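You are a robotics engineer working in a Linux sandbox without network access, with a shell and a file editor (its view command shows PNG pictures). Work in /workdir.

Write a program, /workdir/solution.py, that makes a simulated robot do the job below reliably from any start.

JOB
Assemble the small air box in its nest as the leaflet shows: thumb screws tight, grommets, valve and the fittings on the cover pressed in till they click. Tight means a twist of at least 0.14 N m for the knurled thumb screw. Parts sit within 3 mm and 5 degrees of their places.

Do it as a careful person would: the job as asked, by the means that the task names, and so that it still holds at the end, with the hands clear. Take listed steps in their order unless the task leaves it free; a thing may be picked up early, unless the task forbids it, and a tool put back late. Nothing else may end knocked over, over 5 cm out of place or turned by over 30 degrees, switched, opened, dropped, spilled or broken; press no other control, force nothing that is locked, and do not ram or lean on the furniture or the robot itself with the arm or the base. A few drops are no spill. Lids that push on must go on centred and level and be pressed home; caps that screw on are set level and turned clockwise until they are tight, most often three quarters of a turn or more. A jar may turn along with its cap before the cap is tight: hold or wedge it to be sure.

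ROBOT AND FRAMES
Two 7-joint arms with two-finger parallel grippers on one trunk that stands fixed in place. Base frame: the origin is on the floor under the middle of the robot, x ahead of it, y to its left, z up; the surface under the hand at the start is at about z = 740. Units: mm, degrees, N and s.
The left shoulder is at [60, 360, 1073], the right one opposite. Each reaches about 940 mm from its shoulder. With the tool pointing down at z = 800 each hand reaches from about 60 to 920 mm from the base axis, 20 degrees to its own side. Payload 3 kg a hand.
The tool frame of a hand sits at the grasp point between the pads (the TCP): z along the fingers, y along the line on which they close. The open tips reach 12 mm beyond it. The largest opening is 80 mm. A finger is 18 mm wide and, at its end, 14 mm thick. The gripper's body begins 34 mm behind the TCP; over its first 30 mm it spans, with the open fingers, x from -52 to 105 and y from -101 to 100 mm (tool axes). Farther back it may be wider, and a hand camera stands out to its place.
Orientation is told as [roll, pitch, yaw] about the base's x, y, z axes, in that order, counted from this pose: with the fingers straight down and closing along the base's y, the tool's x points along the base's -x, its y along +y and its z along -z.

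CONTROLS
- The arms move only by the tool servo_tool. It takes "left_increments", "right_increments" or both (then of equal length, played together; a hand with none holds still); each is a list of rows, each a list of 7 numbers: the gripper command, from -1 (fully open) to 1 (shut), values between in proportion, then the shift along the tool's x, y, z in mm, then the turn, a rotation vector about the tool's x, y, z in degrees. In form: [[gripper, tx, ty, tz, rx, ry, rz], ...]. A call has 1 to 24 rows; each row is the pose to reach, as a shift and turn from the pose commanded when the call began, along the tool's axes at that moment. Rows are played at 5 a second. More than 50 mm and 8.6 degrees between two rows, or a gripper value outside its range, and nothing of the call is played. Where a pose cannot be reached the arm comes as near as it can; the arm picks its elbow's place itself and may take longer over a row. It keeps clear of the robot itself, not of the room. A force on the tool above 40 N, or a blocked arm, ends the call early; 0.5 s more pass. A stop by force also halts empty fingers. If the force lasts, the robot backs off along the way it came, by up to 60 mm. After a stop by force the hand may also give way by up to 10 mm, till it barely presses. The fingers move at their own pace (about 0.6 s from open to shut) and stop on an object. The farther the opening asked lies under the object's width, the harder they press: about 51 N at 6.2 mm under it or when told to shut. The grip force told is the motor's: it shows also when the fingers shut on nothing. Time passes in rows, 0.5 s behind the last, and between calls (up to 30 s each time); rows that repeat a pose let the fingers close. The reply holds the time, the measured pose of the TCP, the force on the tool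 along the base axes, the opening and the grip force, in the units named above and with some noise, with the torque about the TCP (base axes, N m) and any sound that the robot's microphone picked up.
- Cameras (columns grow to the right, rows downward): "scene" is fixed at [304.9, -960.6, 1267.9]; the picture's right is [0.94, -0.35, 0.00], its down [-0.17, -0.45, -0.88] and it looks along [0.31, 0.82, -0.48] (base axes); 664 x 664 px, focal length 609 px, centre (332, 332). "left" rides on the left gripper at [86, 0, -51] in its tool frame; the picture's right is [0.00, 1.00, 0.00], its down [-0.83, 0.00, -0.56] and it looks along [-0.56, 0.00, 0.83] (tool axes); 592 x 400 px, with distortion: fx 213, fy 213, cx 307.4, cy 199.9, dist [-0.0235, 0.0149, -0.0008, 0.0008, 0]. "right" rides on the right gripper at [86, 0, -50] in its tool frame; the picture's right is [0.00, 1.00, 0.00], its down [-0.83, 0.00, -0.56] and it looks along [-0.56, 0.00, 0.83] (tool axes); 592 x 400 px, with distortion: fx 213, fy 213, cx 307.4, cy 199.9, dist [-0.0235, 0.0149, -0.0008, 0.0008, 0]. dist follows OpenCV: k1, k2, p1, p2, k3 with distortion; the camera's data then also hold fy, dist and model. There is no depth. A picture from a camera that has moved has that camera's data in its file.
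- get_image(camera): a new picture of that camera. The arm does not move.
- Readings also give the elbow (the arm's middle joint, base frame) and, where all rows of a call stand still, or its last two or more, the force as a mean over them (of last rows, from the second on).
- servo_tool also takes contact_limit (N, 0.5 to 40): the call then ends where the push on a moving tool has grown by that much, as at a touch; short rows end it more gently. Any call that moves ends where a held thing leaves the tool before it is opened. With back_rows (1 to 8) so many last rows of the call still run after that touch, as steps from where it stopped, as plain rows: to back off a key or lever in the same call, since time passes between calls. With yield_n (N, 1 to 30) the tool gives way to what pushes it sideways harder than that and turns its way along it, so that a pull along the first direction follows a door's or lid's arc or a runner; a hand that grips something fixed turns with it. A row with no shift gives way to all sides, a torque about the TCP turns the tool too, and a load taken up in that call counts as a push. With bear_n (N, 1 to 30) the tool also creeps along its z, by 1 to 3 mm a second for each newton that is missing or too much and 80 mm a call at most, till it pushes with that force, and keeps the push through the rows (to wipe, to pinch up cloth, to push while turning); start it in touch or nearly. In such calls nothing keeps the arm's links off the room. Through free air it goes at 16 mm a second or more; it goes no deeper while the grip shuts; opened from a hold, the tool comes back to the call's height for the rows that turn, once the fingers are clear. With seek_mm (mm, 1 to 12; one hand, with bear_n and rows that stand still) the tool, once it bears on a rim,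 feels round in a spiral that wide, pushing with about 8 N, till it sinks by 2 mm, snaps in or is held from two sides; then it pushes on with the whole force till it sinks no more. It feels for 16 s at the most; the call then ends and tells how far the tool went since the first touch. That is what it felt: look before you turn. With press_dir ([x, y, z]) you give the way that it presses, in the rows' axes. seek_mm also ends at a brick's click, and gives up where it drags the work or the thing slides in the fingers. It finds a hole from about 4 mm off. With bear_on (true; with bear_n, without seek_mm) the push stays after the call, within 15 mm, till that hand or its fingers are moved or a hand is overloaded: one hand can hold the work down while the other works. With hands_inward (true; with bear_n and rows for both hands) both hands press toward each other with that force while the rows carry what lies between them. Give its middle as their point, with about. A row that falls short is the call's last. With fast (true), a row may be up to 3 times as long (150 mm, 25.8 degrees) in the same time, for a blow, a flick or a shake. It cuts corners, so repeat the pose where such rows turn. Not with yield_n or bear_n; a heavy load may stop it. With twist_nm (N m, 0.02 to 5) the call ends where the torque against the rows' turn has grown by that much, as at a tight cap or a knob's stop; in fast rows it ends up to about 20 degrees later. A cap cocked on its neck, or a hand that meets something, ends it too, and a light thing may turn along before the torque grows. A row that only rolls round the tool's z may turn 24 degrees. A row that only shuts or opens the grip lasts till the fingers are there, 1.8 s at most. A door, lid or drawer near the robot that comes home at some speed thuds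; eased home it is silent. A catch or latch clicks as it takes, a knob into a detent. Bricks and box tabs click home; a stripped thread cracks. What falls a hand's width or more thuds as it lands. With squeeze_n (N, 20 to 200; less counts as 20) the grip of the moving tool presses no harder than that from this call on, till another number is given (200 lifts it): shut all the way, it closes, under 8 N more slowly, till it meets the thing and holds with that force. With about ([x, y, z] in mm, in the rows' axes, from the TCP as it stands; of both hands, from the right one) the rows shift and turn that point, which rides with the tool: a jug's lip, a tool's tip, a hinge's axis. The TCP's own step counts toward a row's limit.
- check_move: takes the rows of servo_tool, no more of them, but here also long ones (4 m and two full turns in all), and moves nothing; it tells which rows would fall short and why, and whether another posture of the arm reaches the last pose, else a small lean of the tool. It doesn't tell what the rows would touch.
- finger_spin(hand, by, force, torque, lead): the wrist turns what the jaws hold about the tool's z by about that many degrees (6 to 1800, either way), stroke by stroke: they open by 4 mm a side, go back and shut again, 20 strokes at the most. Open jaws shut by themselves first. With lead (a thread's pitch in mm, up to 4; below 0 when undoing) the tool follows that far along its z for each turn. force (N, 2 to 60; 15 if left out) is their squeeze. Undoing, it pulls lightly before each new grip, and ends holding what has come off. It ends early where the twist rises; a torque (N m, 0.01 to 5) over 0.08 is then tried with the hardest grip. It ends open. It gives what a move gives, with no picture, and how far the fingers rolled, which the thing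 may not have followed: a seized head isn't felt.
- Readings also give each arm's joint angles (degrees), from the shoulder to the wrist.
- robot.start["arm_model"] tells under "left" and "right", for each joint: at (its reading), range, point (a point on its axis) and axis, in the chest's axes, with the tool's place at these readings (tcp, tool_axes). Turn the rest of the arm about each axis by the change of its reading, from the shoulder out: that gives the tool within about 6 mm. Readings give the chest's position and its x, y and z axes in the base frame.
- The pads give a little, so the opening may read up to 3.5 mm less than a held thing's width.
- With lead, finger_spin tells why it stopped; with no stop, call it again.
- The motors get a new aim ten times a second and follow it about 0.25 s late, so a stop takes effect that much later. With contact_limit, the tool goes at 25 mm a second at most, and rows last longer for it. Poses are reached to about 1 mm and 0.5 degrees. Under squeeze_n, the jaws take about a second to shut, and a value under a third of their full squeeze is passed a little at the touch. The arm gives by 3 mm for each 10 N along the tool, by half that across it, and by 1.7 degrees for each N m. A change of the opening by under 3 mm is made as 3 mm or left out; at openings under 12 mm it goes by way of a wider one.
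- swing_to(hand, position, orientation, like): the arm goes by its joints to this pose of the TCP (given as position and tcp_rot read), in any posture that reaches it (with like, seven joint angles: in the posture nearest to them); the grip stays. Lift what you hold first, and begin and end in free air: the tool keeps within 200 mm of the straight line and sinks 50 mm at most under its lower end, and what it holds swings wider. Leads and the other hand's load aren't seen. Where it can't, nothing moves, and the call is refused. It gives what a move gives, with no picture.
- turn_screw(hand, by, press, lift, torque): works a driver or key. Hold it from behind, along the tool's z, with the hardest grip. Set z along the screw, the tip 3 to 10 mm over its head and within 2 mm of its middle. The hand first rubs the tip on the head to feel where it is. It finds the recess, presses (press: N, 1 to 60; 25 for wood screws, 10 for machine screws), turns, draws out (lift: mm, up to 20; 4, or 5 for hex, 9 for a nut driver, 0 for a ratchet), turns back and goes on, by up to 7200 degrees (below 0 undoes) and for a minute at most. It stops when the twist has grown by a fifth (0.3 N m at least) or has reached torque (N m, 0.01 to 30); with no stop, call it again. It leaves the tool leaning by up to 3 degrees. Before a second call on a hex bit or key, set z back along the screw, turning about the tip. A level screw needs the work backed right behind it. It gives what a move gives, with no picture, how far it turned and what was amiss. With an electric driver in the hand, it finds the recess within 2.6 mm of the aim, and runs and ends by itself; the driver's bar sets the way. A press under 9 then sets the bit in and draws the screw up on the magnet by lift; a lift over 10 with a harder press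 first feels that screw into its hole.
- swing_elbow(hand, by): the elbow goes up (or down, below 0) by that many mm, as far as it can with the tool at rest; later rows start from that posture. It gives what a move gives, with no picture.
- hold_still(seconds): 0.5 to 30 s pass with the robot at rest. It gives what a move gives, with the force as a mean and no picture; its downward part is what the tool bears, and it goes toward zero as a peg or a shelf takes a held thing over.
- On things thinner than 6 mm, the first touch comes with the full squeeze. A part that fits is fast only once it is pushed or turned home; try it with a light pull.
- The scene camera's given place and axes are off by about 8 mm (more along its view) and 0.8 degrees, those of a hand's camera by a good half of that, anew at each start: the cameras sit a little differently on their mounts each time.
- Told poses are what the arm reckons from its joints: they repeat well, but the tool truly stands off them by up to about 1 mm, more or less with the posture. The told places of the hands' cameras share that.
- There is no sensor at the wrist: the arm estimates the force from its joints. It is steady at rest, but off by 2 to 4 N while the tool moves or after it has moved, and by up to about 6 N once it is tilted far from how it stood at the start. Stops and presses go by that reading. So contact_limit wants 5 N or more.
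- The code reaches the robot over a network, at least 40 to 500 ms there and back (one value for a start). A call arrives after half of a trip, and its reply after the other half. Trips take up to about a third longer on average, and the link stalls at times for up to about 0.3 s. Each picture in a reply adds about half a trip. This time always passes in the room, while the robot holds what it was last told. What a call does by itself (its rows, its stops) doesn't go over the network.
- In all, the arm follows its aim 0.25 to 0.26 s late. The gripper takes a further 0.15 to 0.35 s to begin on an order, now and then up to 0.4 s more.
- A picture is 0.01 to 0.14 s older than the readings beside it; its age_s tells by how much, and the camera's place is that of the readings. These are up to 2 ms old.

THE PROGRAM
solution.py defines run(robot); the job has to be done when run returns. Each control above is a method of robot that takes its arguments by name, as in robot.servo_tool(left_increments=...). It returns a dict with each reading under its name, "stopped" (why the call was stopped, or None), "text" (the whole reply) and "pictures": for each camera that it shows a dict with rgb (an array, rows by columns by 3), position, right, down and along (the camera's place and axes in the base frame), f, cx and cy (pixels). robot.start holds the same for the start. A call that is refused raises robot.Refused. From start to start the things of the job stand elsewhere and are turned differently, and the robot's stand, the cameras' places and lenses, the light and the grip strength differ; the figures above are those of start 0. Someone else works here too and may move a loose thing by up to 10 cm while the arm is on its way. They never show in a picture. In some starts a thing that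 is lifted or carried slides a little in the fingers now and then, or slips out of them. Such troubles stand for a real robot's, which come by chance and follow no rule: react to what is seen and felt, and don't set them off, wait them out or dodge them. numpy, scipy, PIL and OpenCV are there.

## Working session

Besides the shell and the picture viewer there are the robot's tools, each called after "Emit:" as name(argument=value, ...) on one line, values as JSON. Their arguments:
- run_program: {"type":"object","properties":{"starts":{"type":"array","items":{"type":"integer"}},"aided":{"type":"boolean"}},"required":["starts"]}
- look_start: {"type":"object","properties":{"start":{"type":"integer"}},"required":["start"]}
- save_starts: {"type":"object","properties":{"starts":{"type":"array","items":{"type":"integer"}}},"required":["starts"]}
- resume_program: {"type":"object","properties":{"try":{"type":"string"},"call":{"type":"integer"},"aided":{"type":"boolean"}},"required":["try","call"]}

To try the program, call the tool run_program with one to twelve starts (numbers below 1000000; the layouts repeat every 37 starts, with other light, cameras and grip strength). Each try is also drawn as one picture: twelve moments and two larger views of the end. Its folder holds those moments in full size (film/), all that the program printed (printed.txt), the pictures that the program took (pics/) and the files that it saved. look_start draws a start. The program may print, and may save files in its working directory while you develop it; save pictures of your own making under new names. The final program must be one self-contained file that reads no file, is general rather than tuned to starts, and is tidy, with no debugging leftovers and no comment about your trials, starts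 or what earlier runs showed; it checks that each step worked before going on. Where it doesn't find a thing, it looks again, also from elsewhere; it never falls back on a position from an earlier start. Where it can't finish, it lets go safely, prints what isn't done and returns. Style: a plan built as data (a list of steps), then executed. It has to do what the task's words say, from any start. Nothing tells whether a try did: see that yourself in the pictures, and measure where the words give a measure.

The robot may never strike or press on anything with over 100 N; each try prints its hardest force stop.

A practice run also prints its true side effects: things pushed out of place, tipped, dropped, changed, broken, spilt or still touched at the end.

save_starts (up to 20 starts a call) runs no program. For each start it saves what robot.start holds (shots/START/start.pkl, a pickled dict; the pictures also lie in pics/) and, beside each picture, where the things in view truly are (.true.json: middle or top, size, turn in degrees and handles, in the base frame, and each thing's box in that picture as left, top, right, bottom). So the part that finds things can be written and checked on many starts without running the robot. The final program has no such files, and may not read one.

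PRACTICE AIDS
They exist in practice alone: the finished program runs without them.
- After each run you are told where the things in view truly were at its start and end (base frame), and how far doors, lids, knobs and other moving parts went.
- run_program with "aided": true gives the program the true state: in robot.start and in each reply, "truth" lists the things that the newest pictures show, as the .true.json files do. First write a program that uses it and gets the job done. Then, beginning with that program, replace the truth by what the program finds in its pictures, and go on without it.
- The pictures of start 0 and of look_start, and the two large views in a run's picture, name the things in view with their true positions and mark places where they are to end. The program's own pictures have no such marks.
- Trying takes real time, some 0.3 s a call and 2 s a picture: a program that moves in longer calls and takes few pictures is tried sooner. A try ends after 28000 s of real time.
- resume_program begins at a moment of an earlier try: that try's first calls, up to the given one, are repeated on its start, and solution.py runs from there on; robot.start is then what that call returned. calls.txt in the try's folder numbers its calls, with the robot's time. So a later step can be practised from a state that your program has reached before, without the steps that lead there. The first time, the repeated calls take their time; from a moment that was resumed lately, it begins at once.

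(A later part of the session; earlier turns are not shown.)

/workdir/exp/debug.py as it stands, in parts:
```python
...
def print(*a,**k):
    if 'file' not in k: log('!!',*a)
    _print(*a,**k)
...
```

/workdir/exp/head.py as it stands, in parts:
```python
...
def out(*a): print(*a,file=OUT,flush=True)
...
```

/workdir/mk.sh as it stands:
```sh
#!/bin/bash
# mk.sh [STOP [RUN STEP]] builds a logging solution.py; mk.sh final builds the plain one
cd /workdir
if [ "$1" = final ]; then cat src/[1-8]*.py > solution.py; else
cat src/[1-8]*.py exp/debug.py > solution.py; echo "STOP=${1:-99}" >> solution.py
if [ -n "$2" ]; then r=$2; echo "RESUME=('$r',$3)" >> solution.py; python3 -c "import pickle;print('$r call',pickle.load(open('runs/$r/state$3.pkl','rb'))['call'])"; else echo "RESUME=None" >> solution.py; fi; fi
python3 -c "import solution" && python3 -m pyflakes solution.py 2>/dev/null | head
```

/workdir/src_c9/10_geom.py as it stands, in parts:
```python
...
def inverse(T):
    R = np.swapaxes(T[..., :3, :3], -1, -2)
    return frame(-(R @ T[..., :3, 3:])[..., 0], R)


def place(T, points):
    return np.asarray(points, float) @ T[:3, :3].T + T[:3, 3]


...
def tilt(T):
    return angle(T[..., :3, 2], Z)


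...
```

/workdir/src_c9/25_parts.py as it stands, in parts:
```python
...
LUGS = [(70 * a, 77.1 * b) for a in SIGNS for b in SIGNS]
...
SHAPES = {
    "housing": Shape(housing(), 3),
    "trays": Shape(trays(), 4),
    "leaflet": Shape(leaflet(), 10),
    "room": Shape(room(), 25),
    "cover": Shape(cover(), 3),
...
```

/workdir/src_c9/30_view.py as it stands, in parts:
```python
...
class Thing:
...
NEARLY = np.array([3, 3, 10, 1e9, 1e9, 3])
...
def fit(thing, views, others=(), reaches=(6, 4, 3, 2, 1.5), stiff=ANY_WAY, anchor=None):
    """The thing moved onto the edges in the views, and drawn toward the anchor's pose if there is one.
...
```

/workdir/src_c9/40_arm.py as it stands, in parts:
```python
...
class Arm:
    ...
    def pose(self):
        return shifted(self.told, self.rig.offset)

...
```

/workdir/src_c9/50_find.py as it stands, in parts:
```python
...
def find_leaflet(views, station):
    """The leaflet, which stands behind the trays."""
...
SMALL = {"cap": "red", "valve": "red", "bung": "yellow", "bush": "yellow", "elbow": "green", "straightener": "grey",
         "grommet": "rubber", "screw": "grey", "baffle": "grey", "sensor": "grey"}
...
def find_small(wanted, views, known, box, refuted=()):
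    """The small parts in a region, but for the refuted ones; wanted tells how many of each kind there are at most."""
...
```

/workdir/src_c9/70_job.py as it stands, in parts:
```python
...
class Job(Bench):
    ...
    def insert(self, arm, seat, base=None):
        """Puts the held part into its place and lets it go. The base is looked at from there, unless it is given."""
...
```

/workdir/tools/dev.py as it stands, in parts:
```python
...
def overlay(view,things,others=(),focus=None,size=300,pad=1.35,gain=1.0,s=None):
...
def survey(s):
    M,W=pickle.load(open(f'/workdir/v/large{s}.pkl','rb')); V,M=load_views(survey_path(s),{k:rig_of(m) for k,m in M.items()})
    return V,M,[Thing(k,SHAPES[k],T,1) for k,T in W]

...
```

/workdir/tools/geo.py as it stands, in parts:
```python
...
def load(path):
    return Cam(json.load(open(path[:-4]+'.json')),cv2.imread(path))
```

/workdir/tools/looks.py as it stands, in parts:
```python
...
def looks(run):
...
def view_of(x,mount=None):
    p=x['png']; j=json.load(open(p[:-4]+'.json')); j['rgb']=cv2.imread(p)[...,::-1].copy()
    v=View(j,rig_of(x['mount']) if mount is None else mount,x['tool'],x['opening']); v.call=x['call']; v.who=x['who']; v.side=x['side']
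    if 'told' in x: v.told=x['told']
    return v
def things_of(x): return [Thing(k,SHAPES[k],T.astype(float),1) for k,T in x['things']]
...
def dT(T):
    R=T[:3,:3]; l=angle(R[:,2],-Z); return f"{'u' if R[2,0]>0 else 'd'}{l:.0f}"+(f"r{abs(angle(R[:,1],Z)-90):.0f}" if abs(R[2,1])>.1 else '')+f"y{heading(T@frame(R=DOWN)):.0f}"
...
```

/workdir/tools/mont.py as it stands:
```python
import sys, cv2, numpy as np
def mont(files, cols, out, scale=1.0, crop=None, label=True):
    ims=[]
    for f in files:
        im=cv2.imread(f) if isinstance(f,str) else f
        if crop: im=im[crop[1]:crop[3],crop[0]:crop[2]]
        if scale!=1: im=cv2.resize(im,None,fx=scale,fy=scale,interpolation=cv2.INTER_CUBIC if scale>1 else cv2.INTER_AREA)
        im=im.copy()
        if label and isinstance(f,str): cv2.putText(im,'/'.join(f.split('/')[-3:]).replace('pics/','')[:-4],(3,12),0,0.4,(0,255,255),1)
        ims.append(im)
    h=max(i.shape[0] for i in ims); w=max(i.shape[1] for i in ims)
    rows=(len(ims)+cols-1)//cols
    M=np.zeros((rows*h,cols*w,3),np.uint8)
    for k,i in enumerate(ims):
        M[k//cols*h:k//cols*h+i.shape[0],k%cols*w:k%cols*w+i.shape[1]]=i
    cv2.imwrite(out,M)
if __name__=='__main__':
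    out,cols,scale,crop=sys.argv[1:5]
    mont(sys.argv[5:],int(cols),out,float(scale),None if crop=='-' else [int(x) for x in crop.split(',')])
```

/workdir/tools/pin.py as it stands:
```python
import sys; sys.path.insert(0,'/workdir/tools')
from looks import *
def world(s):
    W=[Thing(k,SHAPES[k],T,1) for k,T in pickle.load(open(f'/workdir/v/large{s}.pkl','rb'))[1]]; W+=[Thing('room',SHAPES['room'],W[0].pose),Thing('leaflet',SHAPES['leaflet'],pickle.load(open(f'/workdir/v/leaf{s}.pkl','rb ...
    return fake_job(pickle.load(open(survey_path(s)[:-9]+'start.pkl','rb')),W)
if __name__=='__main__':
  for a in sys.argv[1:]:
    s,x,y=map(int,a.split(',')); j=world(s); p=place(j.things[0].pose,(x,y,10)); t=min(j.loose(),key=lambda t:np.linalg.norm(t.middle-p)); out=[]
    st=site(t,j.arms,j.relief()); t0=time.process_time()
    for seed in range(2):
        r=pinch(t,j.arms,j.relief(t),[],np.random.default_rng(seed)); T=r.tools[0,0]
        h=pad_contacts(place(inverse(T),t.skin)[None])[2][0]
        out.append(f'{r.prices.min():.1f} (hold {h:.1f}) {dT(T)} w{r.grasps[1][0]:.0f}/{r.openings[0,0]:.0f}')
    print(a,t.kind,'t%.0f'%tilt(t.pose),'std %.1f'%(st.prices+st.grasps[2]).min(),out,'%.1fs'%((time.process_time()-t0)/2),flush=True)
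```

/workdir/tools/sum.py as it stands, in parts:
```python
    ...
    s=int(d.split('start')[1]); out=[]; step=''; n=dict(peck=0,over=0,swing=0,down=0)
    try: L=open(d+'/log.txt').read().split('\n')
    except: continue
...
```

View /workdir/v/b.png

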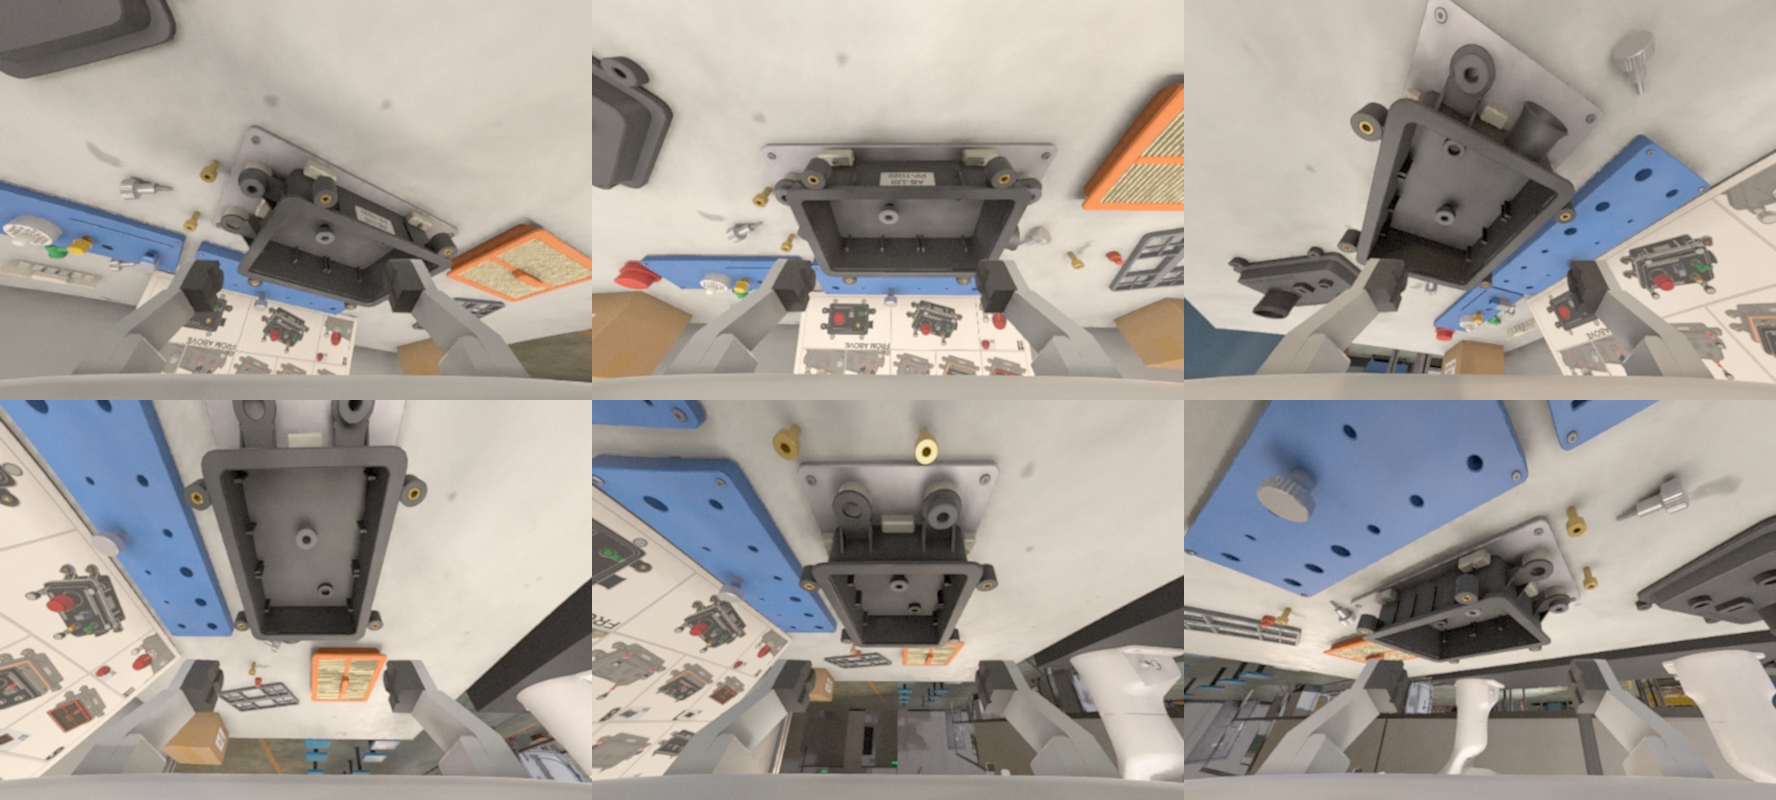

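```bash
cd /workdir && export OMP_NUM_THREADS=1 OPENBLAS_NUM_THREADS=1 && ./mk.sh final && cat tools/dev.py | head -50 && cat > /tmp/a.py <<'E'
import sys; sys.path.insert(0,'tools')
from looks import *
np.set_printoptions(precision=1,suppress=True,linewidth=200)
ims=[]
for s in (74,83,90,105,110):
    L=looks(f'032_start{s}')
    for l in L:
        if (l['who']=='insert' and l['held'] and l['held'][0]=='screw') or l['who']=='over_screw':
            v=view_of(l); T=things_of(l); H=next(t for t in T if t.kind=='housing'); C=next(t for t in T if t.kind=='cover')
            tip=place(v.tool,(0,0,10)); k=np.argmin([np.linalg.norm(place(H.pose,(*a,0))[:2]-tip[:2]) for a in LUGS]); at=(*LUGS[k],0)
            near=lambda t:[o for o in T if o is not t and np.linalg.norm(o.middle-t.middle)<o.shape.radius+t.shape.radius+50]
            h=fit(H,[v],near(H),(4,3,2,1.5),NEARLY,H); c=fit(C,[v],near(C),(4,3,2,1.5),NEARLY,C)
            r=lambda t:place(inverse(H.pose),place(t.pose,at))-at
            print(s,l['call'],l['who'][:4],l['side'][0],k,dT(v.tool),'H',r(h),'%.2f'%h.score,'C',r(c)-(0,0,63.1),'%.2f'%c.score,'C-H',(r(c)-r(h))[:2])
            if s==83 and len(ims)<9: ims.append(overlay(v,[h]))
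cv2.imwrite('v/b.png',np.vstack([np.hstack(ims[k:k+3]) for k in (0,3,6)]))
E
python3 /tmp/a.py
```

```text
import sys,pickle,glob,time,re; sys.path.insert(0,'/workdir/tools')
from mont import mont
for _f in sorted(glob.glob('/workdir/src/[1-8]*.py')): exec(compile(open(_f).read(),_f,'exec'))
np.set_printoptions(precision=2,suppress=True,linewidth=170)
def load_views(path,mounts=None):
    mounts=mounts or {'left':Rig(),'right':Rig()}; out=[]
    for d in pickle.load(open(path,'rb')):
        v=View(d,mounts[d['side']],frame(d['p'],d['Rt']),d['w']); v.tag=d['tag']; v.side=d['side']; v.raw=d; out.append(v)
    return out,mounts
def overlay(view,things,others=(),focus=None,size=300,pad=1.35,gain=1.0,s=None):
    t=focus or things[0]; uv=view.project(t.skin); uv=uv.clip([0,0],view.rgb.shape[1::-1]); c=(uv.min(0)+uv.max(0))/2; h=max(np.ptp(uv,axis=0).max()/2*pad,12)
    if s: c=np.array(view.rgb.shape[1::-1])/2; k=s; sz=(int(2*c[0]*s),int(2*c[1]*s))
    else: k=size/2/h; sz=(size,size)
    M=np.array([[k,0,sz[0]/2-k*c[0]],[0,k,sz[1]/2-k*c[1]]])
    im=cv2.warpAffine((255*(view.rgb[...,::-1]/255.)**(1/gain)).astype('u1'),M,sz,flags=cv2.INTER_CUBIC)
    for t in things:
        i,w=seen_edges(t,view,[o for o in list(others)+list(things) if o is not t])
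        for p in view.project(place(t.pose,t.shape.points[i]))@M[:,:2].T+M[:,2]:
            cv2.circle(im,tuple(np.round(p*8).astype(int)),7,(255,0,255) if t.kind in('elbow',) else (0,255,0),-1,cv2.LINE_AA,3)
    return im
def near_views(t,views,k=8,dmax=260):
    l=[(np.linalg.norm(v.eye-t.middle),n) for n,v in enumerate(views) if v.shows(t.skin[::7]).mean()>(0.8 if t.shape.radius<45 else 0.4)]
    return [views[n] for d,n in sorted(l)[:k] if d<dmax]
class D:
    def __init__(s,d): s.__dict__.update(d)
def refine(models,reaches=(4,3,3,2,2,1.5,1.5),mounts=(),pr=1.0,quiet=False):
    """models: list of (make,P,fixed,step,[(thing,views,stiff,others)]). Optimises dimensions, poses and (optionally) mounts."""
    from scipy.spatial import cKDTree
    for reach in reaches:
        prior=[]; blocks=[]
        for make,P,fixed,step,inst in models:
            keys=[k for k in P if k not in fixed]
            raw=lambda P:np.vstack([p.edges(step) for p in make(D(P)) if p.drawn])
            sh=Shape(make(D(P)),step); r0=raw(P); idx=cKDTree(r0[:,:12]).query(np.c_[sh.points,sh.tangents,sh.face1,sh.face2])[1]; dP=[]
            for k in keys:
                for e in (1e-5,-1e-5):
                    r=raw({**P,k:P[k]+e})
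                    if len(r)==len(r0): break
                dP.append((r[idx,:3]-r0[idx,:3])/e if len(r)==len(r0) else 0*sh.points)
            dP=np.stack(dP,-1) if keys else np.zeros((len(idx),3,0))
            k0=len(prior); prior+=[pr]*len(keys); ii=[]
            for t,vs,s,o in inst: t.shape=sh; ii.append(len(prior)); prior+=list(s)
            blocks.append((keys,dP,k0,ii))
        m0=len(prior); prior+=([.5]*3+[20.]*3)*len(mounts); prior=np.array(prior); rows=[]
        for (make,P,fixed,step,inst),(keys,dP,k0,ii) in zip(models,blocks):
            for (t,vs,_,oth),n in zip(inst,ii):
                for v in vs:
                    i,w=seen_edges(t,v,oth)
                    if len(i)<6: continue
                    pts,sl,off,st=match_edges(t,v,i,reach); J=np.zeros((len(i),len(prior)),'f4'); J[:,n:n+6]=motion_rows(pts,sl,t.middle)
74 824 inse r 0 d8y-15 H [ 0.4  0.2 -0.1] 0.51 C [0.6 0.6 0.6] 0.50 C-H [0.2 0.4]
74 828 inse r 0 d8y-15 H [ 0.2  0.4 -0.1] 0.50 C [0.2 0.4 1. ] 0.54 C-H [ 0.1 -0. ]
74 832 inse r 0 d8y-15 H [ 0.4  0.5 -0. ] 0.50 C [0.9 1.1 0.3] 0.49 C-H [0.5 0.6]
74 844 over r 0 d0y-30 H [ 0.  -0.9 -0.4] 0.54 C [0.4 0.5 0.2] 0.48 C-H [0.4 1.4]
74 878 inse l 3 d35y-90 H [ 0.7  0.3 -0.2] 0.56 C [-0.7  1.   1.3] 0.50 C-H [-1.4  0.6]
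74 882 inse l 3 d33y-91 H [-0.1  0.3  0.2] 0.54 C [-0.2  1.   0.7] 0.52 C-H [-0.1  0.7]
74 905 over l 3 u0y-120 H [-0.   0.5 -0.6] 0.65 C [0.3 1.1 0.8] 0.49 C-H [0.3 0.6]
74 956 inse r 1 d28y90 H [-0.2  0.3 -0.1] 0.46 C [0.5 0.5 0.3] 0.40 C-H [0.7 0.2]
74 960 inse r 1 d29y90 H [0.  0.6 0.1] 0.42 C [0.4 0.4 0.4] 0.41 C-H [ 0.4 -0.3]
74 973 over r 1 d0y90 H [ 0.1  0.3 -0.5] 0.57 C [0.4 0.5 0.2] 0.42 C-H [0.4 0.2]
74 1039 inse l 2 d44y-75 H [ 0.9  0.5 -0.5] 0.55 C [0.4 1.4 0. ] 0.60 C-H [-0.5  0.9]
74 1043 inse l 2 d44y-75 H [ 1.   0.1 -0.5] 0.53 C [0.7 1.  0. ] 0.62 C-H [-0.2  0.9]
74 1055 over l 2 d0y-180 H [-0.   0.1  0.1] 0.59 C [0.7 1.6 0.7] 0.60 C-H [0.7 1.4]
74 1071 over r 0 d0y0 H [ 0.2 -0.1 -0. ] 0.57 C [ 0.8 -0.5  0.5] 0.40 C-H [ 0.5 -0.5]
74 1085 over l 3 u0y0 H [ 0.7 -0.1 -0.3] 0.64 C [ 1.1 -0.1  0.7] 0.49 C-H [ 0.4 -0. ]
74 1100 over r 1 d0y-0 H [ 0.4  0.5 -0.1] 0.63 C [0.5 0.7 0.6] 0.47 C-H [0.1 0.2]
74 1114 over l 2 u0y0 H [ 0.7  0.7 -0.3] 0.60 C [1.2 2.  0.7] 0.53 C-H [0.5 1.3]
83 758 inse l 0 d1y-15 H [ 0.3 -0.3  0.2] 0.62 C [ 0.1  0.4 -0.2] 0.49 C-H [-0.2  0.7]
83 770 over l 0 d0y-15 H [ 0.3 -0.4  0.4] 0.63 C [ 0.2  0.2 -0.1] 0.51 C-H [-0.1  0.6]
83 804 inse r 3 u1y90 H [-0.7  0.9  0.1] 0.52 C [-0.8  0.8  0.7] 0.45 C-H [-0.1 -0.1]
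83 808 inse r 3 u1y90 H [-0.7  0.9  0. ] 0.48 C [-0.7  0.6  0.6] 0.44 C-H [-0.  -0.4]
83 810 inse r 3 d2y89 H [-0.7  1.2  0. ] 0.46 C [-0.9  1.   0.8] 0.43 C-H [-0.2 -0.2]
83 824 over r 3 d0y90 H [-0.6  1.1  0.1] 0.54 C [-0.8  0.9  0.8] 0.45 C-H [-0.3 -0.2]
83 888 inse r 1 u80y167 H [1.2 0.5 0. ] 0.45 C [ 0.6  0.  -0.1] 0.45 C-H [-0.6 -0.5]
83 899 over r 1 d0y0 H [ 0.2 -0.1  0.1] 0.56 C [-0.3 -0.2  0.3] 0.41 C-H [-0.6 -0.2]
83 1279 inse l 2 d58y-75 H [1.5 0.1 0.3] 0.40 C [-0.   0.   0.7] 0.49 C-H [-1.6 -0.1]
83 1292 over l 2 u0y165 H [ 0.8 -0.   0.3] 0.60 C [ 0.3 -0.2  0.7] 0.45 C-H [-0.5 -0.2]
83 1306 over l 0 u0y-165 H [ 0.5 -0.1  0.2] 0.58 C [ 0.6 -0.5 -0. ] 0.52 C-H [ 0.1 -0.4]
83 1321 over r 3 u0y15 H [0.7 0.8 0. ] 0.57 C [ 0.6 -0.6  1. ] 0.39 C-H [-0.  -1.4]
83 1336 over r 1 u0y0 H [0.5 0.5 0.3] 0.58 C [-0.1 -0.2  0.4] 0.40 C-H [-0.6 -0.7]
83 1352 over l 2 u0y-90 H [ 1.   0.5 -0.3] 0.58 C [1.  1.  0.9] 0.55 C-H [-0.   0.5]
90 1121 inse l 0 d53y-120 H [ 1.1 -0.1  0.2] 0.42 C [-1.3  1.   0.6] 0.58 C-H [-2.5  1.1]
90 1125 inse l 0 d54y-120 H [ 1.8 -0.6  0.2] 0.44 C [0.1 0.3 0.9] 0.64 C-H [-1.7  0.8]
90 1140 over l 0 u0y-180 H [-0.6 -0.2  0.2] 0.59 C [-0.4  0.4  0.6] 0.58 C-H [0.2 0.6]
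90 1174 inse r 3 u35y135 H [-0.3  1.1 -0.5] 0.60 C [-0.8  0.8  0.8] 0.63 C-H [-0.5 -0.3]
90 1191 over r 3 d0y75 H [-0.5  0.2 -0.1] 0.51 C [-0.3  0.5  1. ] 0.46 C-H [0.2 0.3]
90 1256 inse r 1 d37y90 H [ 0.5  0.1 -0. ] 0.58 C [ 0.2 -0.4  0.2] 0.49 C-H [-0.3 -0.5]
90 1269 over r 1 d1y90 H [-0.4  0.1 -0.3] 0.58 C [-0.4 -0.5  0.3] 0.50 C-H [ 0.1 -0.6]
90 1410 inse r 2 u48y-106 H [ 0.4 -1.1 -0.3] 0.54 C [ 0.6  0.  -0.3] 0.48 C-H [0.2 1.1]
90 1412 inse r 2 u49y-106 H [ 0.3 -1.  -0.1] 0.57 C [ 0.6  0.1 -0.2] 0.49 C-H [0.3 1.1]
105 919 inse r 0 d66y121 H [ 0.4  0.2 -0.3] 0.44 C [-0.2  0.6  0.2] 0.68 C-H [-0.6  0.4]
105 923 inse r 0 d66y120 H [1.  0.3 0.2] 0.45 C [0.1 0.7 0.3] 0.69 C-H [-0.9  0.4]
110 743 inse l 0 d1y-150 H [-0.5  0.4  0.3] 0.50 C [-0.7  0.9  0.6] 0.54 C-H [-0.3  0.5]
110 757 over l 0 d0y-150 H [-0.2  0.3  0.3] 0.54 C [-0.4  0.6  0.6] 0.57 C-H [-0.2  0.2]
110 792 inse r 3 u53y105 H [ 0.2  0.3 -0.3] 0.51 C [0.  0.4 1. ] 0.60 C-H [-0.2  0.1]
110 796 inse r 3 u67y104 H [-0.8  0.5 -0.5] 0.49 C [0.  0.5 1. ] 0.58 C-H [ 0.8 -0. ]
110 807 over r 3 d0y15 H [ 0.3  0.3 -0.2] 0.64 C [0.1 0.1 0.2] 0.44 C-H [-0.2 -0.3]
110 874 inse l 3 d75y-91 H [0.7 0.2 0.3] 0.59 C [-2.3 -0.1 -0.2] 0.51 C-H [-3.  -0.3]
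110 878 inse l 3 d77y-92 H [1.  0.1 0.3] 0.60 C [-2.3 -0.1 -0.4] 0.54 C-H [-3.3 -0.2]
110 896 over l 3 u0y150 H [-0.5  0.6 -0.4] 0.56 C [-0.7  1.2  0.5] 0.64 C-H [-0.2  0.6]
110 990 inse r 1 d51y75 H [-0.5  0.1  0. ] 0.45 C [-1.1 -0.4  0.1] 0.49 C-H [-0.5 -0.5]
110 994 inse r 1 d49y74 H [-0.5  0.3 -0.1] 0.48 C [-1.3 -0.1 -0. ] 0.48 C-H [-0.7 -0.4]
110 1017 over r 1 u0y75 H [-0.4 -0.  -0.4] 0.52 C [ 0.9 -0.4  0.8] 0.42 C-H [ 1.3 -0.4]
```

```bash
cd /workdir && ls tools v | head -120; cat tools/small.py 2>/dev/null; cat tools/all.sh; sed -n 50,120p tools/dev.py
```

```text
tools:
all.sh
cal.py
cart.py
case.py
crops.py
dev.py
geo.py
large.py
leaf.py
looks.py
m1.py
m2.py
m3.py
mont.py
orth.py
ov.py
pin.py
pinv.py
plan.py
show.py
siftcal.py
small.py
sum.py
truth.py
why.py

v:
025_start0.png
025_start5.png
a.png
b.png
c.png
dbg0.pkl
dbg1.pkl
dbg10.pkl
dbg11.pkl
dbg12.pkl
dbg13.pkl
dbg14.pkl
dbg15.pkl
dbg16.pkl
dbg17.pkl
dbg18.pkl
dbg19.pkl
dbg2.pkl
dbg20.pkl
dbg21.pkl
dbg22.pkl
dbg23.pkl
dbg24.pkl
dbg25.pkl
dbg26.pkl
dbg27.pkl
dbg28.pkl
dbg29.pkl
dbg3.pkl
dbg30.pkl
dbg31.pkl
dbg32.pkl
dbg33.pkl
dbg34.pkl
dbg35.pkl
dbg36.pkl
dbg4.pkl
dbg5.pkl
dbg6.pkl
dbg7.pkl
dbg8.pkl
dbg9.pkl
large0.pkl
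large1.pkl
large10.pkl
large11.pkl
large12.pkl
large13.pkl
large14.pkl
large15.pkl
large16.pkl
large17.pkl
large18.pkl
large19.pkl
large2.pkl
large20.pkl
large21.pkl
large22.pkl
large23.pkl
large24.pkl
large25.pkl
large26.pkl
large27.pkl
large28.pkl
large29.pkl
large3.pkl
large30.pkl
large31.pkl
large32.pkl
large33.pkl
large34.pkl
large35.pkl
large36.pkl
large4.pkl
large5.pkl
large6.pkl
large7.pkl
large8.pkl
large9.pkl
leaf0.pkl
leaf1.pkl
leaf10.pkl
leaf11.pkl
leaf12.pkl
leaf13.pkl
leaf14.pkl
leaf15.pkl
leaf16.pkl
leaf17.pkl
leaf18.pkl
leaf19.pkl
leaf2.pkl
import sys; sys.path.insert(0,'/workdir/tools')
from dev import *
by=pickle.load(open('v/truth_all.pkl','rb'))
KIND={'water baffle':'baffle','brass bush':'bush','flow straightener':'straightener','mounting grommet':'grommet','knurled thumb screw':'screw','drain valve':'valve','blanking bung':'bung','air temperature sensor':'sensor','breather elbow':'elbow'}
WANT={**{k:1 for k in SMALL},'grommet':3,'bush':3,'screw':4}
np.set_printoptions(precision=0)
for s in map(int,sys.argv[1:]):
    V,M,W=survey(s); W.append(Thing('scenery',SHAPES['scenery'],W[0].pose)); t0=time.process_time(); DEBUG.clear()
    H=W[0].pose[:3,3]; F=find_small(WANT,V,W,(H[0]-300,H[0]+400,H[1]-600,H[1]+520)); out=[]; ok=set()
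    for n,k in KIND.items():
        for s2,t in by[n]:
            if s2!=s: continue
            c=[f for f in F if f.kind==k]; f=min(c,key=lambda f:np.linalg.norm(f.middle-t['centre']),default=None)
            d=np.linalg.norm(f.middle-t['centre']) if f else 99
            if d>8:
                cc=min([np.linalg.norm((c-t['centre'])[:2]) for kk,_,cs,_ in DEBUG if kk==k for c in cs],default=99); g=[g for kk,gs,_,_ in DEBUG if kk==k for g in gs if np.linalg.norm(g.middle-t['centre'])<20 and g.score]
                out.append(f"MISS {k}{t['centre']}t{t['tilt']} spot{cc:.0f}"+''.join(f' (cand d{np.linalg.norm(x.middle-t["centre"]):.0f} t{tilt(x.pose):.0f} e{x.edge:.2f} c{x.colour:.2f} s{x.shown:.2f})' for x in g))
            elif d>4 or abs(tilt(f.pose)-t['tilt'])>12: out.append(f"off {k}{t['centre']} d{d:.0f} t{tilt(f.pose):.0f}/{t['tilt']} {f.score:.2f}")
    for k in WANT:
        if sum(f.kind==k for f in F)<WANT[k]: out.append('short '+k)
    print(s,'%.0fs'%(time.process_time()-t0),'min %.2f'%min(f.score for f in F),[(k[:4],len(cs),round(t)) for k,_,cs,t in DEBUG if t>2],' | '.join(out),flush=True)
    pickle.dump([(t.kind,t.pose,t.score) for t in F],open(f'v/small{s}.pkl','wb'))
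    pickle.dump([(k,[(g.middle,tilt(g.pose),g.score,g.edge,g.colour,g.shown,g in F) for g in gs if g.score],cs,t) for k,gs,cs,t in DEBUG],open(f'v/dbg{s}.pkl','wb'))
export OMP_NUM_THREADS=1 OPENBLAS_NUM_THREADS=1; cd /workdir; (python3 $1 $(seq 0 2 36) > /tmp/o1 2>&1 &  python3 $1 $(seq 1 2 36) >/tmp/o2 2>&1; wait); cat /tmp/o1 /tmp/o2 | sort -n -s | tr -s ' '
                    pts,sl,off,st=match_edges(t,v,i,reach); J=np.zeros((len(i),len(prior)),'f4'); J[:,n:n+6]=motion_rows(pts,sl,t.middle)
                    J[:,k0:k0+len(keys)]=np.einsum('ni,nik->nk',sl@t.pose[:3,:3],dP[i])
                    for j,m in enumerate(mounts):
                        if v.mount is m: J[:,m0+6*j:m0+6*j+6]=-motion_rows(place(inverse(v.pose),pts),sl@v.pose[:3,:3],0)
                    rows.append((J,off,w*st))
        J,off,w=map(np.concatenate,zip(*rows)); x=robust_solve(J,off,w,max(.7*reach,1),prior)
        for (make,P,fixed,step,inst),(keys,dP,k0,ii) in zip(models,blocks):
            for (t,_,_,_),n in zip(inst,ii): t.pose=nudged(t.pose,x[n:n+6],t.middle)
            for k,d in zip(keys,x[k0:]): P[k]+=d
        for j,m in enumerate(mounts): m[:]=m@nudged(np.eye(4),x[m0+6*j:m0+6*j+6],np.zeros(3))
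    for make,P,fixed,step,inst in models:
        sh=Shape(make(D(P)),step)
        for t,vs,s,o in inst: t.shape=sh; t.score=fit(t,vs,o,(1.5,),s).score
        if quiet: continue
        print(inst[0][0].kind,' '.join(f'{k}={v:.1f}' for k,v in P.items()))
        for t,_,_,_ in inst: print('   ',t.pose[:3,3],'mid',t.middle,'yaw %.1f tilt %.1f score %.2f'%(heading(t.pose),tilt(t.pose),t.score))
    for m in mounts: print('mount',m[:3,3],rotvec(m[:3,:3]))
    print('median off %.2f'%np.median(abs(off[w>0.3])))
def mk(kind,make,P,pose,step=1.5): return Thing(kind,Shape(make(D(P)),step),pose)
def survey_path(s):
    return sorted(p[:-9]+'views.pkl' for p in glob.glob(f'/workdir/runs/*_start{s}/start.pkl'))[0]
def truth_of(V):
    out=[]
    for v in V:
        t=v.raw.get('truth') or []; t=t['things'] if isinstance(t,dict) else t
        for x in t:
            if not any(o['name']==x['name'] and np.linalg.norm(np.subtract(o['centre'],x['centre']))<4 for o in out): out.append(x)
    return out
def mosaic(V,z=740,s=0.6,box=(250,1080,-720,720)):
    xs=np.arange(box[1],box[0],-1/s); ys=np.arange(box[3],box[2],-1/s); P=np.stack([*np.meshgrid(xs,ys,indexing='ij'),np.full((len(xs),len(ys)),z)],-1)
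    im=np.zeros(P.shape,'u1'); best=np.full(P.shape[:2],1e9)
    for v in V:
        uv=v.project(P).astype('f4'); d=np.where((cv2.remap(v.free,uv,None,0)>0)&((P-v.eye)@v.pose[:3,2]>20),np.linalg.norm(P-v.eye,axis=-1),1e9); m=d<best; best[m]=d[m]; im[m]=cv2.remap(v.rgb,uv,None,1)[m][:,::-1]
    return im
def survey(s):
    M,W=pickle.load(open(f'/workdir/v/large{s}.pkl','rb')); V,M=load_views(survey_path(s),{k:rig_of(m) for k,m in M.items()})
    return V,M,[Thing(k,SHAPES[k],T,1) for k,T in W]

def rig_of(m):
    r=Rig()
    if isinstance(m,tuple): r.mount,r.offset=m
    else: r.mount=m
    return r
```

```bash
cd /workdir && export OMP_NUM_THREADS=1 OPENBLAS_NUM_THREADS=1 && sed -i "s#glob.glob('/workdir/src/\[1-8\]\*.py')#glob.glob('/workdir/'+__import__('os').environ.get('SRC','src')+'/[1-8]*.py')#" tools/dev.py && head -3 tools/dev.py | tail -1 && head -20 tools/plan.py && cat > tools/small.py <<'E'
import sys,os; sys.path.insert(0,'/workdir/tools')
from dev import *
by=pickle.load(open('v/truth_all.pkl','rb')); TAG=os.environ.get('TAG','new')
KIND={'water baffle':'baffle','brass bush':'bush','flow straightener':'straightener','mounting grommet':'grommet','knurled thumb screw':'screw','drain valve':'valve','blanking bung':'bung','air temperature sensor':'sensor','breather elbow':'elbow'}
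WANT={**{k:1 for k in SMALL},'grommet':3,'bush':3,'screw':4}
np.set_printoptions(precision=0)
for s in map(int,sys.argv[1:]):
    V,M,W=survey(s); W+=[Thing('room',SHAPES['room'],W[0].pose),find_leaflet(V,W[0].pose)]; t0=time.process_time()
    H=W[0].pose[:3,3]; F=find_small(WANT,V,W,(H[0]-290,H[0]+380,H[1]-590,H[1]+500)); out=[]
    for n,k in KIND.items():
        for s2,t in by[n]:
            if s2!=s: continue
            c=[f for f in F if f.kind==k]; f=min(c,key=lambda f:np.linalg.norm(f.middle-t['centre']),default=None)
            d=np.linalg.norm(f.middle-t['centre']) if f else 99
            if d>8: out.append(f"MISS {k}{t['centre']}t{t['tilt']}")
            elif d>4 or abs(tilt(f.pose)-t['tilt'])>12: out.append(f"off {k}{t['centre']} d{d:.0f} t{tilt(f.pose):.0f}/{t['tilt']} {f.score:.2f}")
    for k in WANT:
        if sum(f.kind==k for f in F)<WANT[k]: out.append('short '+k)
    print(s,'%.0fs'%(time.process_time()-t0),'min %.2f mean %.3f'%(min(f.score for f in F),np.mean([f.score for f in F])),*[f'{f.kind}{place(inverse(W[0].pose),f.middle)}{f.score:.2f}' for f in F if f.score<.38],'|',' | '.join(out),flush=True)
    pickle.dump([(t.kind,t.pose,t.score) for t in F],open(f'v/small_{TAG}{s}.pkl','wb'))
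E
(SRC=src_c9 TAG=old nohup bash tools/all.sh tools/small.py > /tmp/small_old.txt 2>&1 &) ; sleep 45; cat /tmp/o1 /tmp/o2
```

```text
for _f in sorted(glob.glob('/workdir/'+__import__('os').environ.get('SRC','src')+'/[1-8]*.py')): exec(compile(open(_f).read(),_f,'exec'))
from pin import *
for s in map(int,sys.argv[1:]):
    j=world(s); t0=time.process_time(); out=[]; H=j.things[0].pose
    j.search=lambda k:1/0
    for action,seat in PLAN[1:-1]:
        if action is not Job.fit_part: continue
        if not j.loose(seat.kind): out.append('none '+seat.kind); continue
        t,arm=j.choose(seat); tag=f'{seat.kind[:4]} {place(inverse(H),t.middle).round()} t{tilt(t.pose):.0f}: '; show=False
        for n in range(3):
            way=j.way(t,seat); tag+=str(dway(way))+' ;; '
            show|=not way or len(way)>2 or max(m.price for m in way)>6 or way[0].start.pinched
            if not way or not way[0].start.pinched: break
            t.pose=way[0].end.thing.pose
        if show: out.append(tag)
        t.pose=j.seated(seat).pose; j.fitted.append(t)
    print(s,'%.0fs'%(time.process_time()-t0),' | '.join(out),flush=True)
0 11s min 0.41 mean 0.603 | 
2 6s min 0.45 mean 0.630 | 
4 13s min 0.42 mean 0.560 | 
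1 12s min 0.46 mean 0.629 | 
3 12s min 0.51 mean 0.622 | 
5 11s min 0.44 mean 0.611 | 
```

```bash
cd /workdir && for f in runs/0{30,32}*/log.txt; do awk -v f=$f '/STEP/{k=$6} /  seat /{print f, k, $0}' $f; done | sed 's#runs/##;s#/log.txt##' | cut -c1-100 | sort -k2,2 -s | grep -v "^.*baffle"; cat runs/032*/log.txt | grep -B1 "released" | grep feel | awk '{print $6,$7,$8}' | tr -d 'xy[]touch' | awk '{s+=$1*$1+$2*$2;n++} END{print sqrt(s/n/2),n}'
```

```text
032_start105 cover [829 1610s]   seat [-0.5 -1.3  0.4] tilt 0.2 yaw 0.29
032_start105 cover [850 1643s]   seat [0.1 0.3 0.4] tilt 0.0 yaw 0.26
032_start105 cover [874 1681s]   seat [ 0.1 -0.   0.7] tilt 0.1 yaw -0.37
032_start105 cover [896 1719s]   seat [-0.6  0.1  0.4] tilt 0.1 yaw 0.25
032_start110 cover [717 1170s]   seat [-0.3  0.4  0.2] tilt 0.0 yaw 0.11
032_start74 cover [779 1430s]   seat [-0.2  0.5  0.1] tilt 0.1 yaw 0.17
032_start74 cover [802 1468s]   seat [-0.1 -0.3  0.6] tilt 0.2 yaw -0.11
032_start77 cover [678 1215s]   seat [-1.2 -0.8  0.3] tilt 0.1 yaw 0.39
032_start77 cover [701 1256s]   seat [ 0.3  0.9 -0.1] tilt 0.2 yaw -0.41
032_start77 cover [725 1298s]   seat [-0.9 -0.1  0. ] tilt 0.0 yaw 0.04
032_start77 cover [746 1336s]   seat [ 0.4  1.4 -0.4] tilt 0.1 yaw -0.15
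032_start83 cover [733 1230s]   seat [-0.5 -0.1 -0. ] tilt 0.2 yaw -0.03
032_start90 cover [1042 1739s]   seat [-1.1  0.9  0.2] tilt 0.1 yaw -0.12
032_start90 cover [1067 1778s]   seat [ 0.2 -0.2  0.3] tilt 0.1 yaw 0.31
032_start90 cover [1089 1815s]   seat [-0.1  0.1  0.2] tilt 0.1 yaw -0.05
032_start105 filter [775 1505s]   seat [-0.4  0.8  0.3] tilt 0.3 yaw 0.00
032_start105 filter [794 1540s]   seat [0.3 0.1 0.4] tilt 0.3 yaw 0.01
032_start110 filter [615 1010s]   seat [ 0.6 -0.6  0.6] tilt 0.2 yaw 0.11
032_start110 filter [637 1043s]   seat [ 0.3 -0.3 -0. ] tilt 0.2 yaw -0.44
032_start110 filter [659 1077s]   seat [0.5 0.9 0.3] tilt 0.1 yaw 0.24
032_start110 filter [680 1108s]   seat [0.2 0.3 0. ] tilt 0.2 yaw 0.33
032_start74 filter [635 1172s]   seat [ 0.1 -0.6  0.5] tilt 0.2 yaw -0.20
032_start74 filter [659 1212s]   seat [-0.5 -0.8  0.3] tilt 0.0 yaw -0.01
032_start74 filter [683 1253s]   seat [1.  0.6 0.1] tilt 0.2 yaw 0.14
032_start74 filter [707 1295s]   seat [ 0.4 -0.1  0.2] tilt 0.2 yaw 0.20
032_start77 filter [566 1023s]   seat [-0.3 -0.5  0. ] tilt 0.1 yaw 0.14
032_start77 filter [586 1056s]   seat [ 0.6 -1.1  0.2] tilt 0.2 yaw 0.25
032_start77 filter [607 1090s]   seat [-0.4  0.5  0.7] tilt 0.5 yaw 0.18
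032_start77 filter [631 1131s]   seat [-0.6  0.9  0.2] tilt 0.2 yaw 0.02
032_start83 filter [694 1170s]   seat [0.1 0.1 0.2] tilt 0.1 yaw -0.08
032_start90 filter [953 1605s]   seat [0.2 1.  0.3] tilt 0.3 yaw -0.01
032_start90 filter [970 1632s]   seat [-0.7  0.3  0.1] tilt 0.3 yaw -0.03
032_start90 filter [991 1663s]   seat [ 0.5 -0.4 -0.1] tilt 0.2 yaw 0.00
032_start105 grid [709 1386s]   seat [-0.3 -0.6  0.3] tilt 0.6 yaw -0.35
032_start110 grid [578 954s]   seat [ 0.2 -0.3 -0.2] tilt 1.0 yaw 0.02
032_start74 grid [601 1110s]   seat [-0.9 -1.4 -0.1] tilt 0.4 yaw -0.03
032_start77 grid [524 951s]   seat [0.2 0.6 0. ] tilt 0.5 yaw 0.08
032_start83 grid [653 1103s]   seat [-1.3 -0.2  0.3] tilt 0.5 yaw 0.13
032_start90 grid [902 1531s]   seat [ 0.5  0.7 -0. ] tilt 0.9 yaw 0.17
0.410853 125
```

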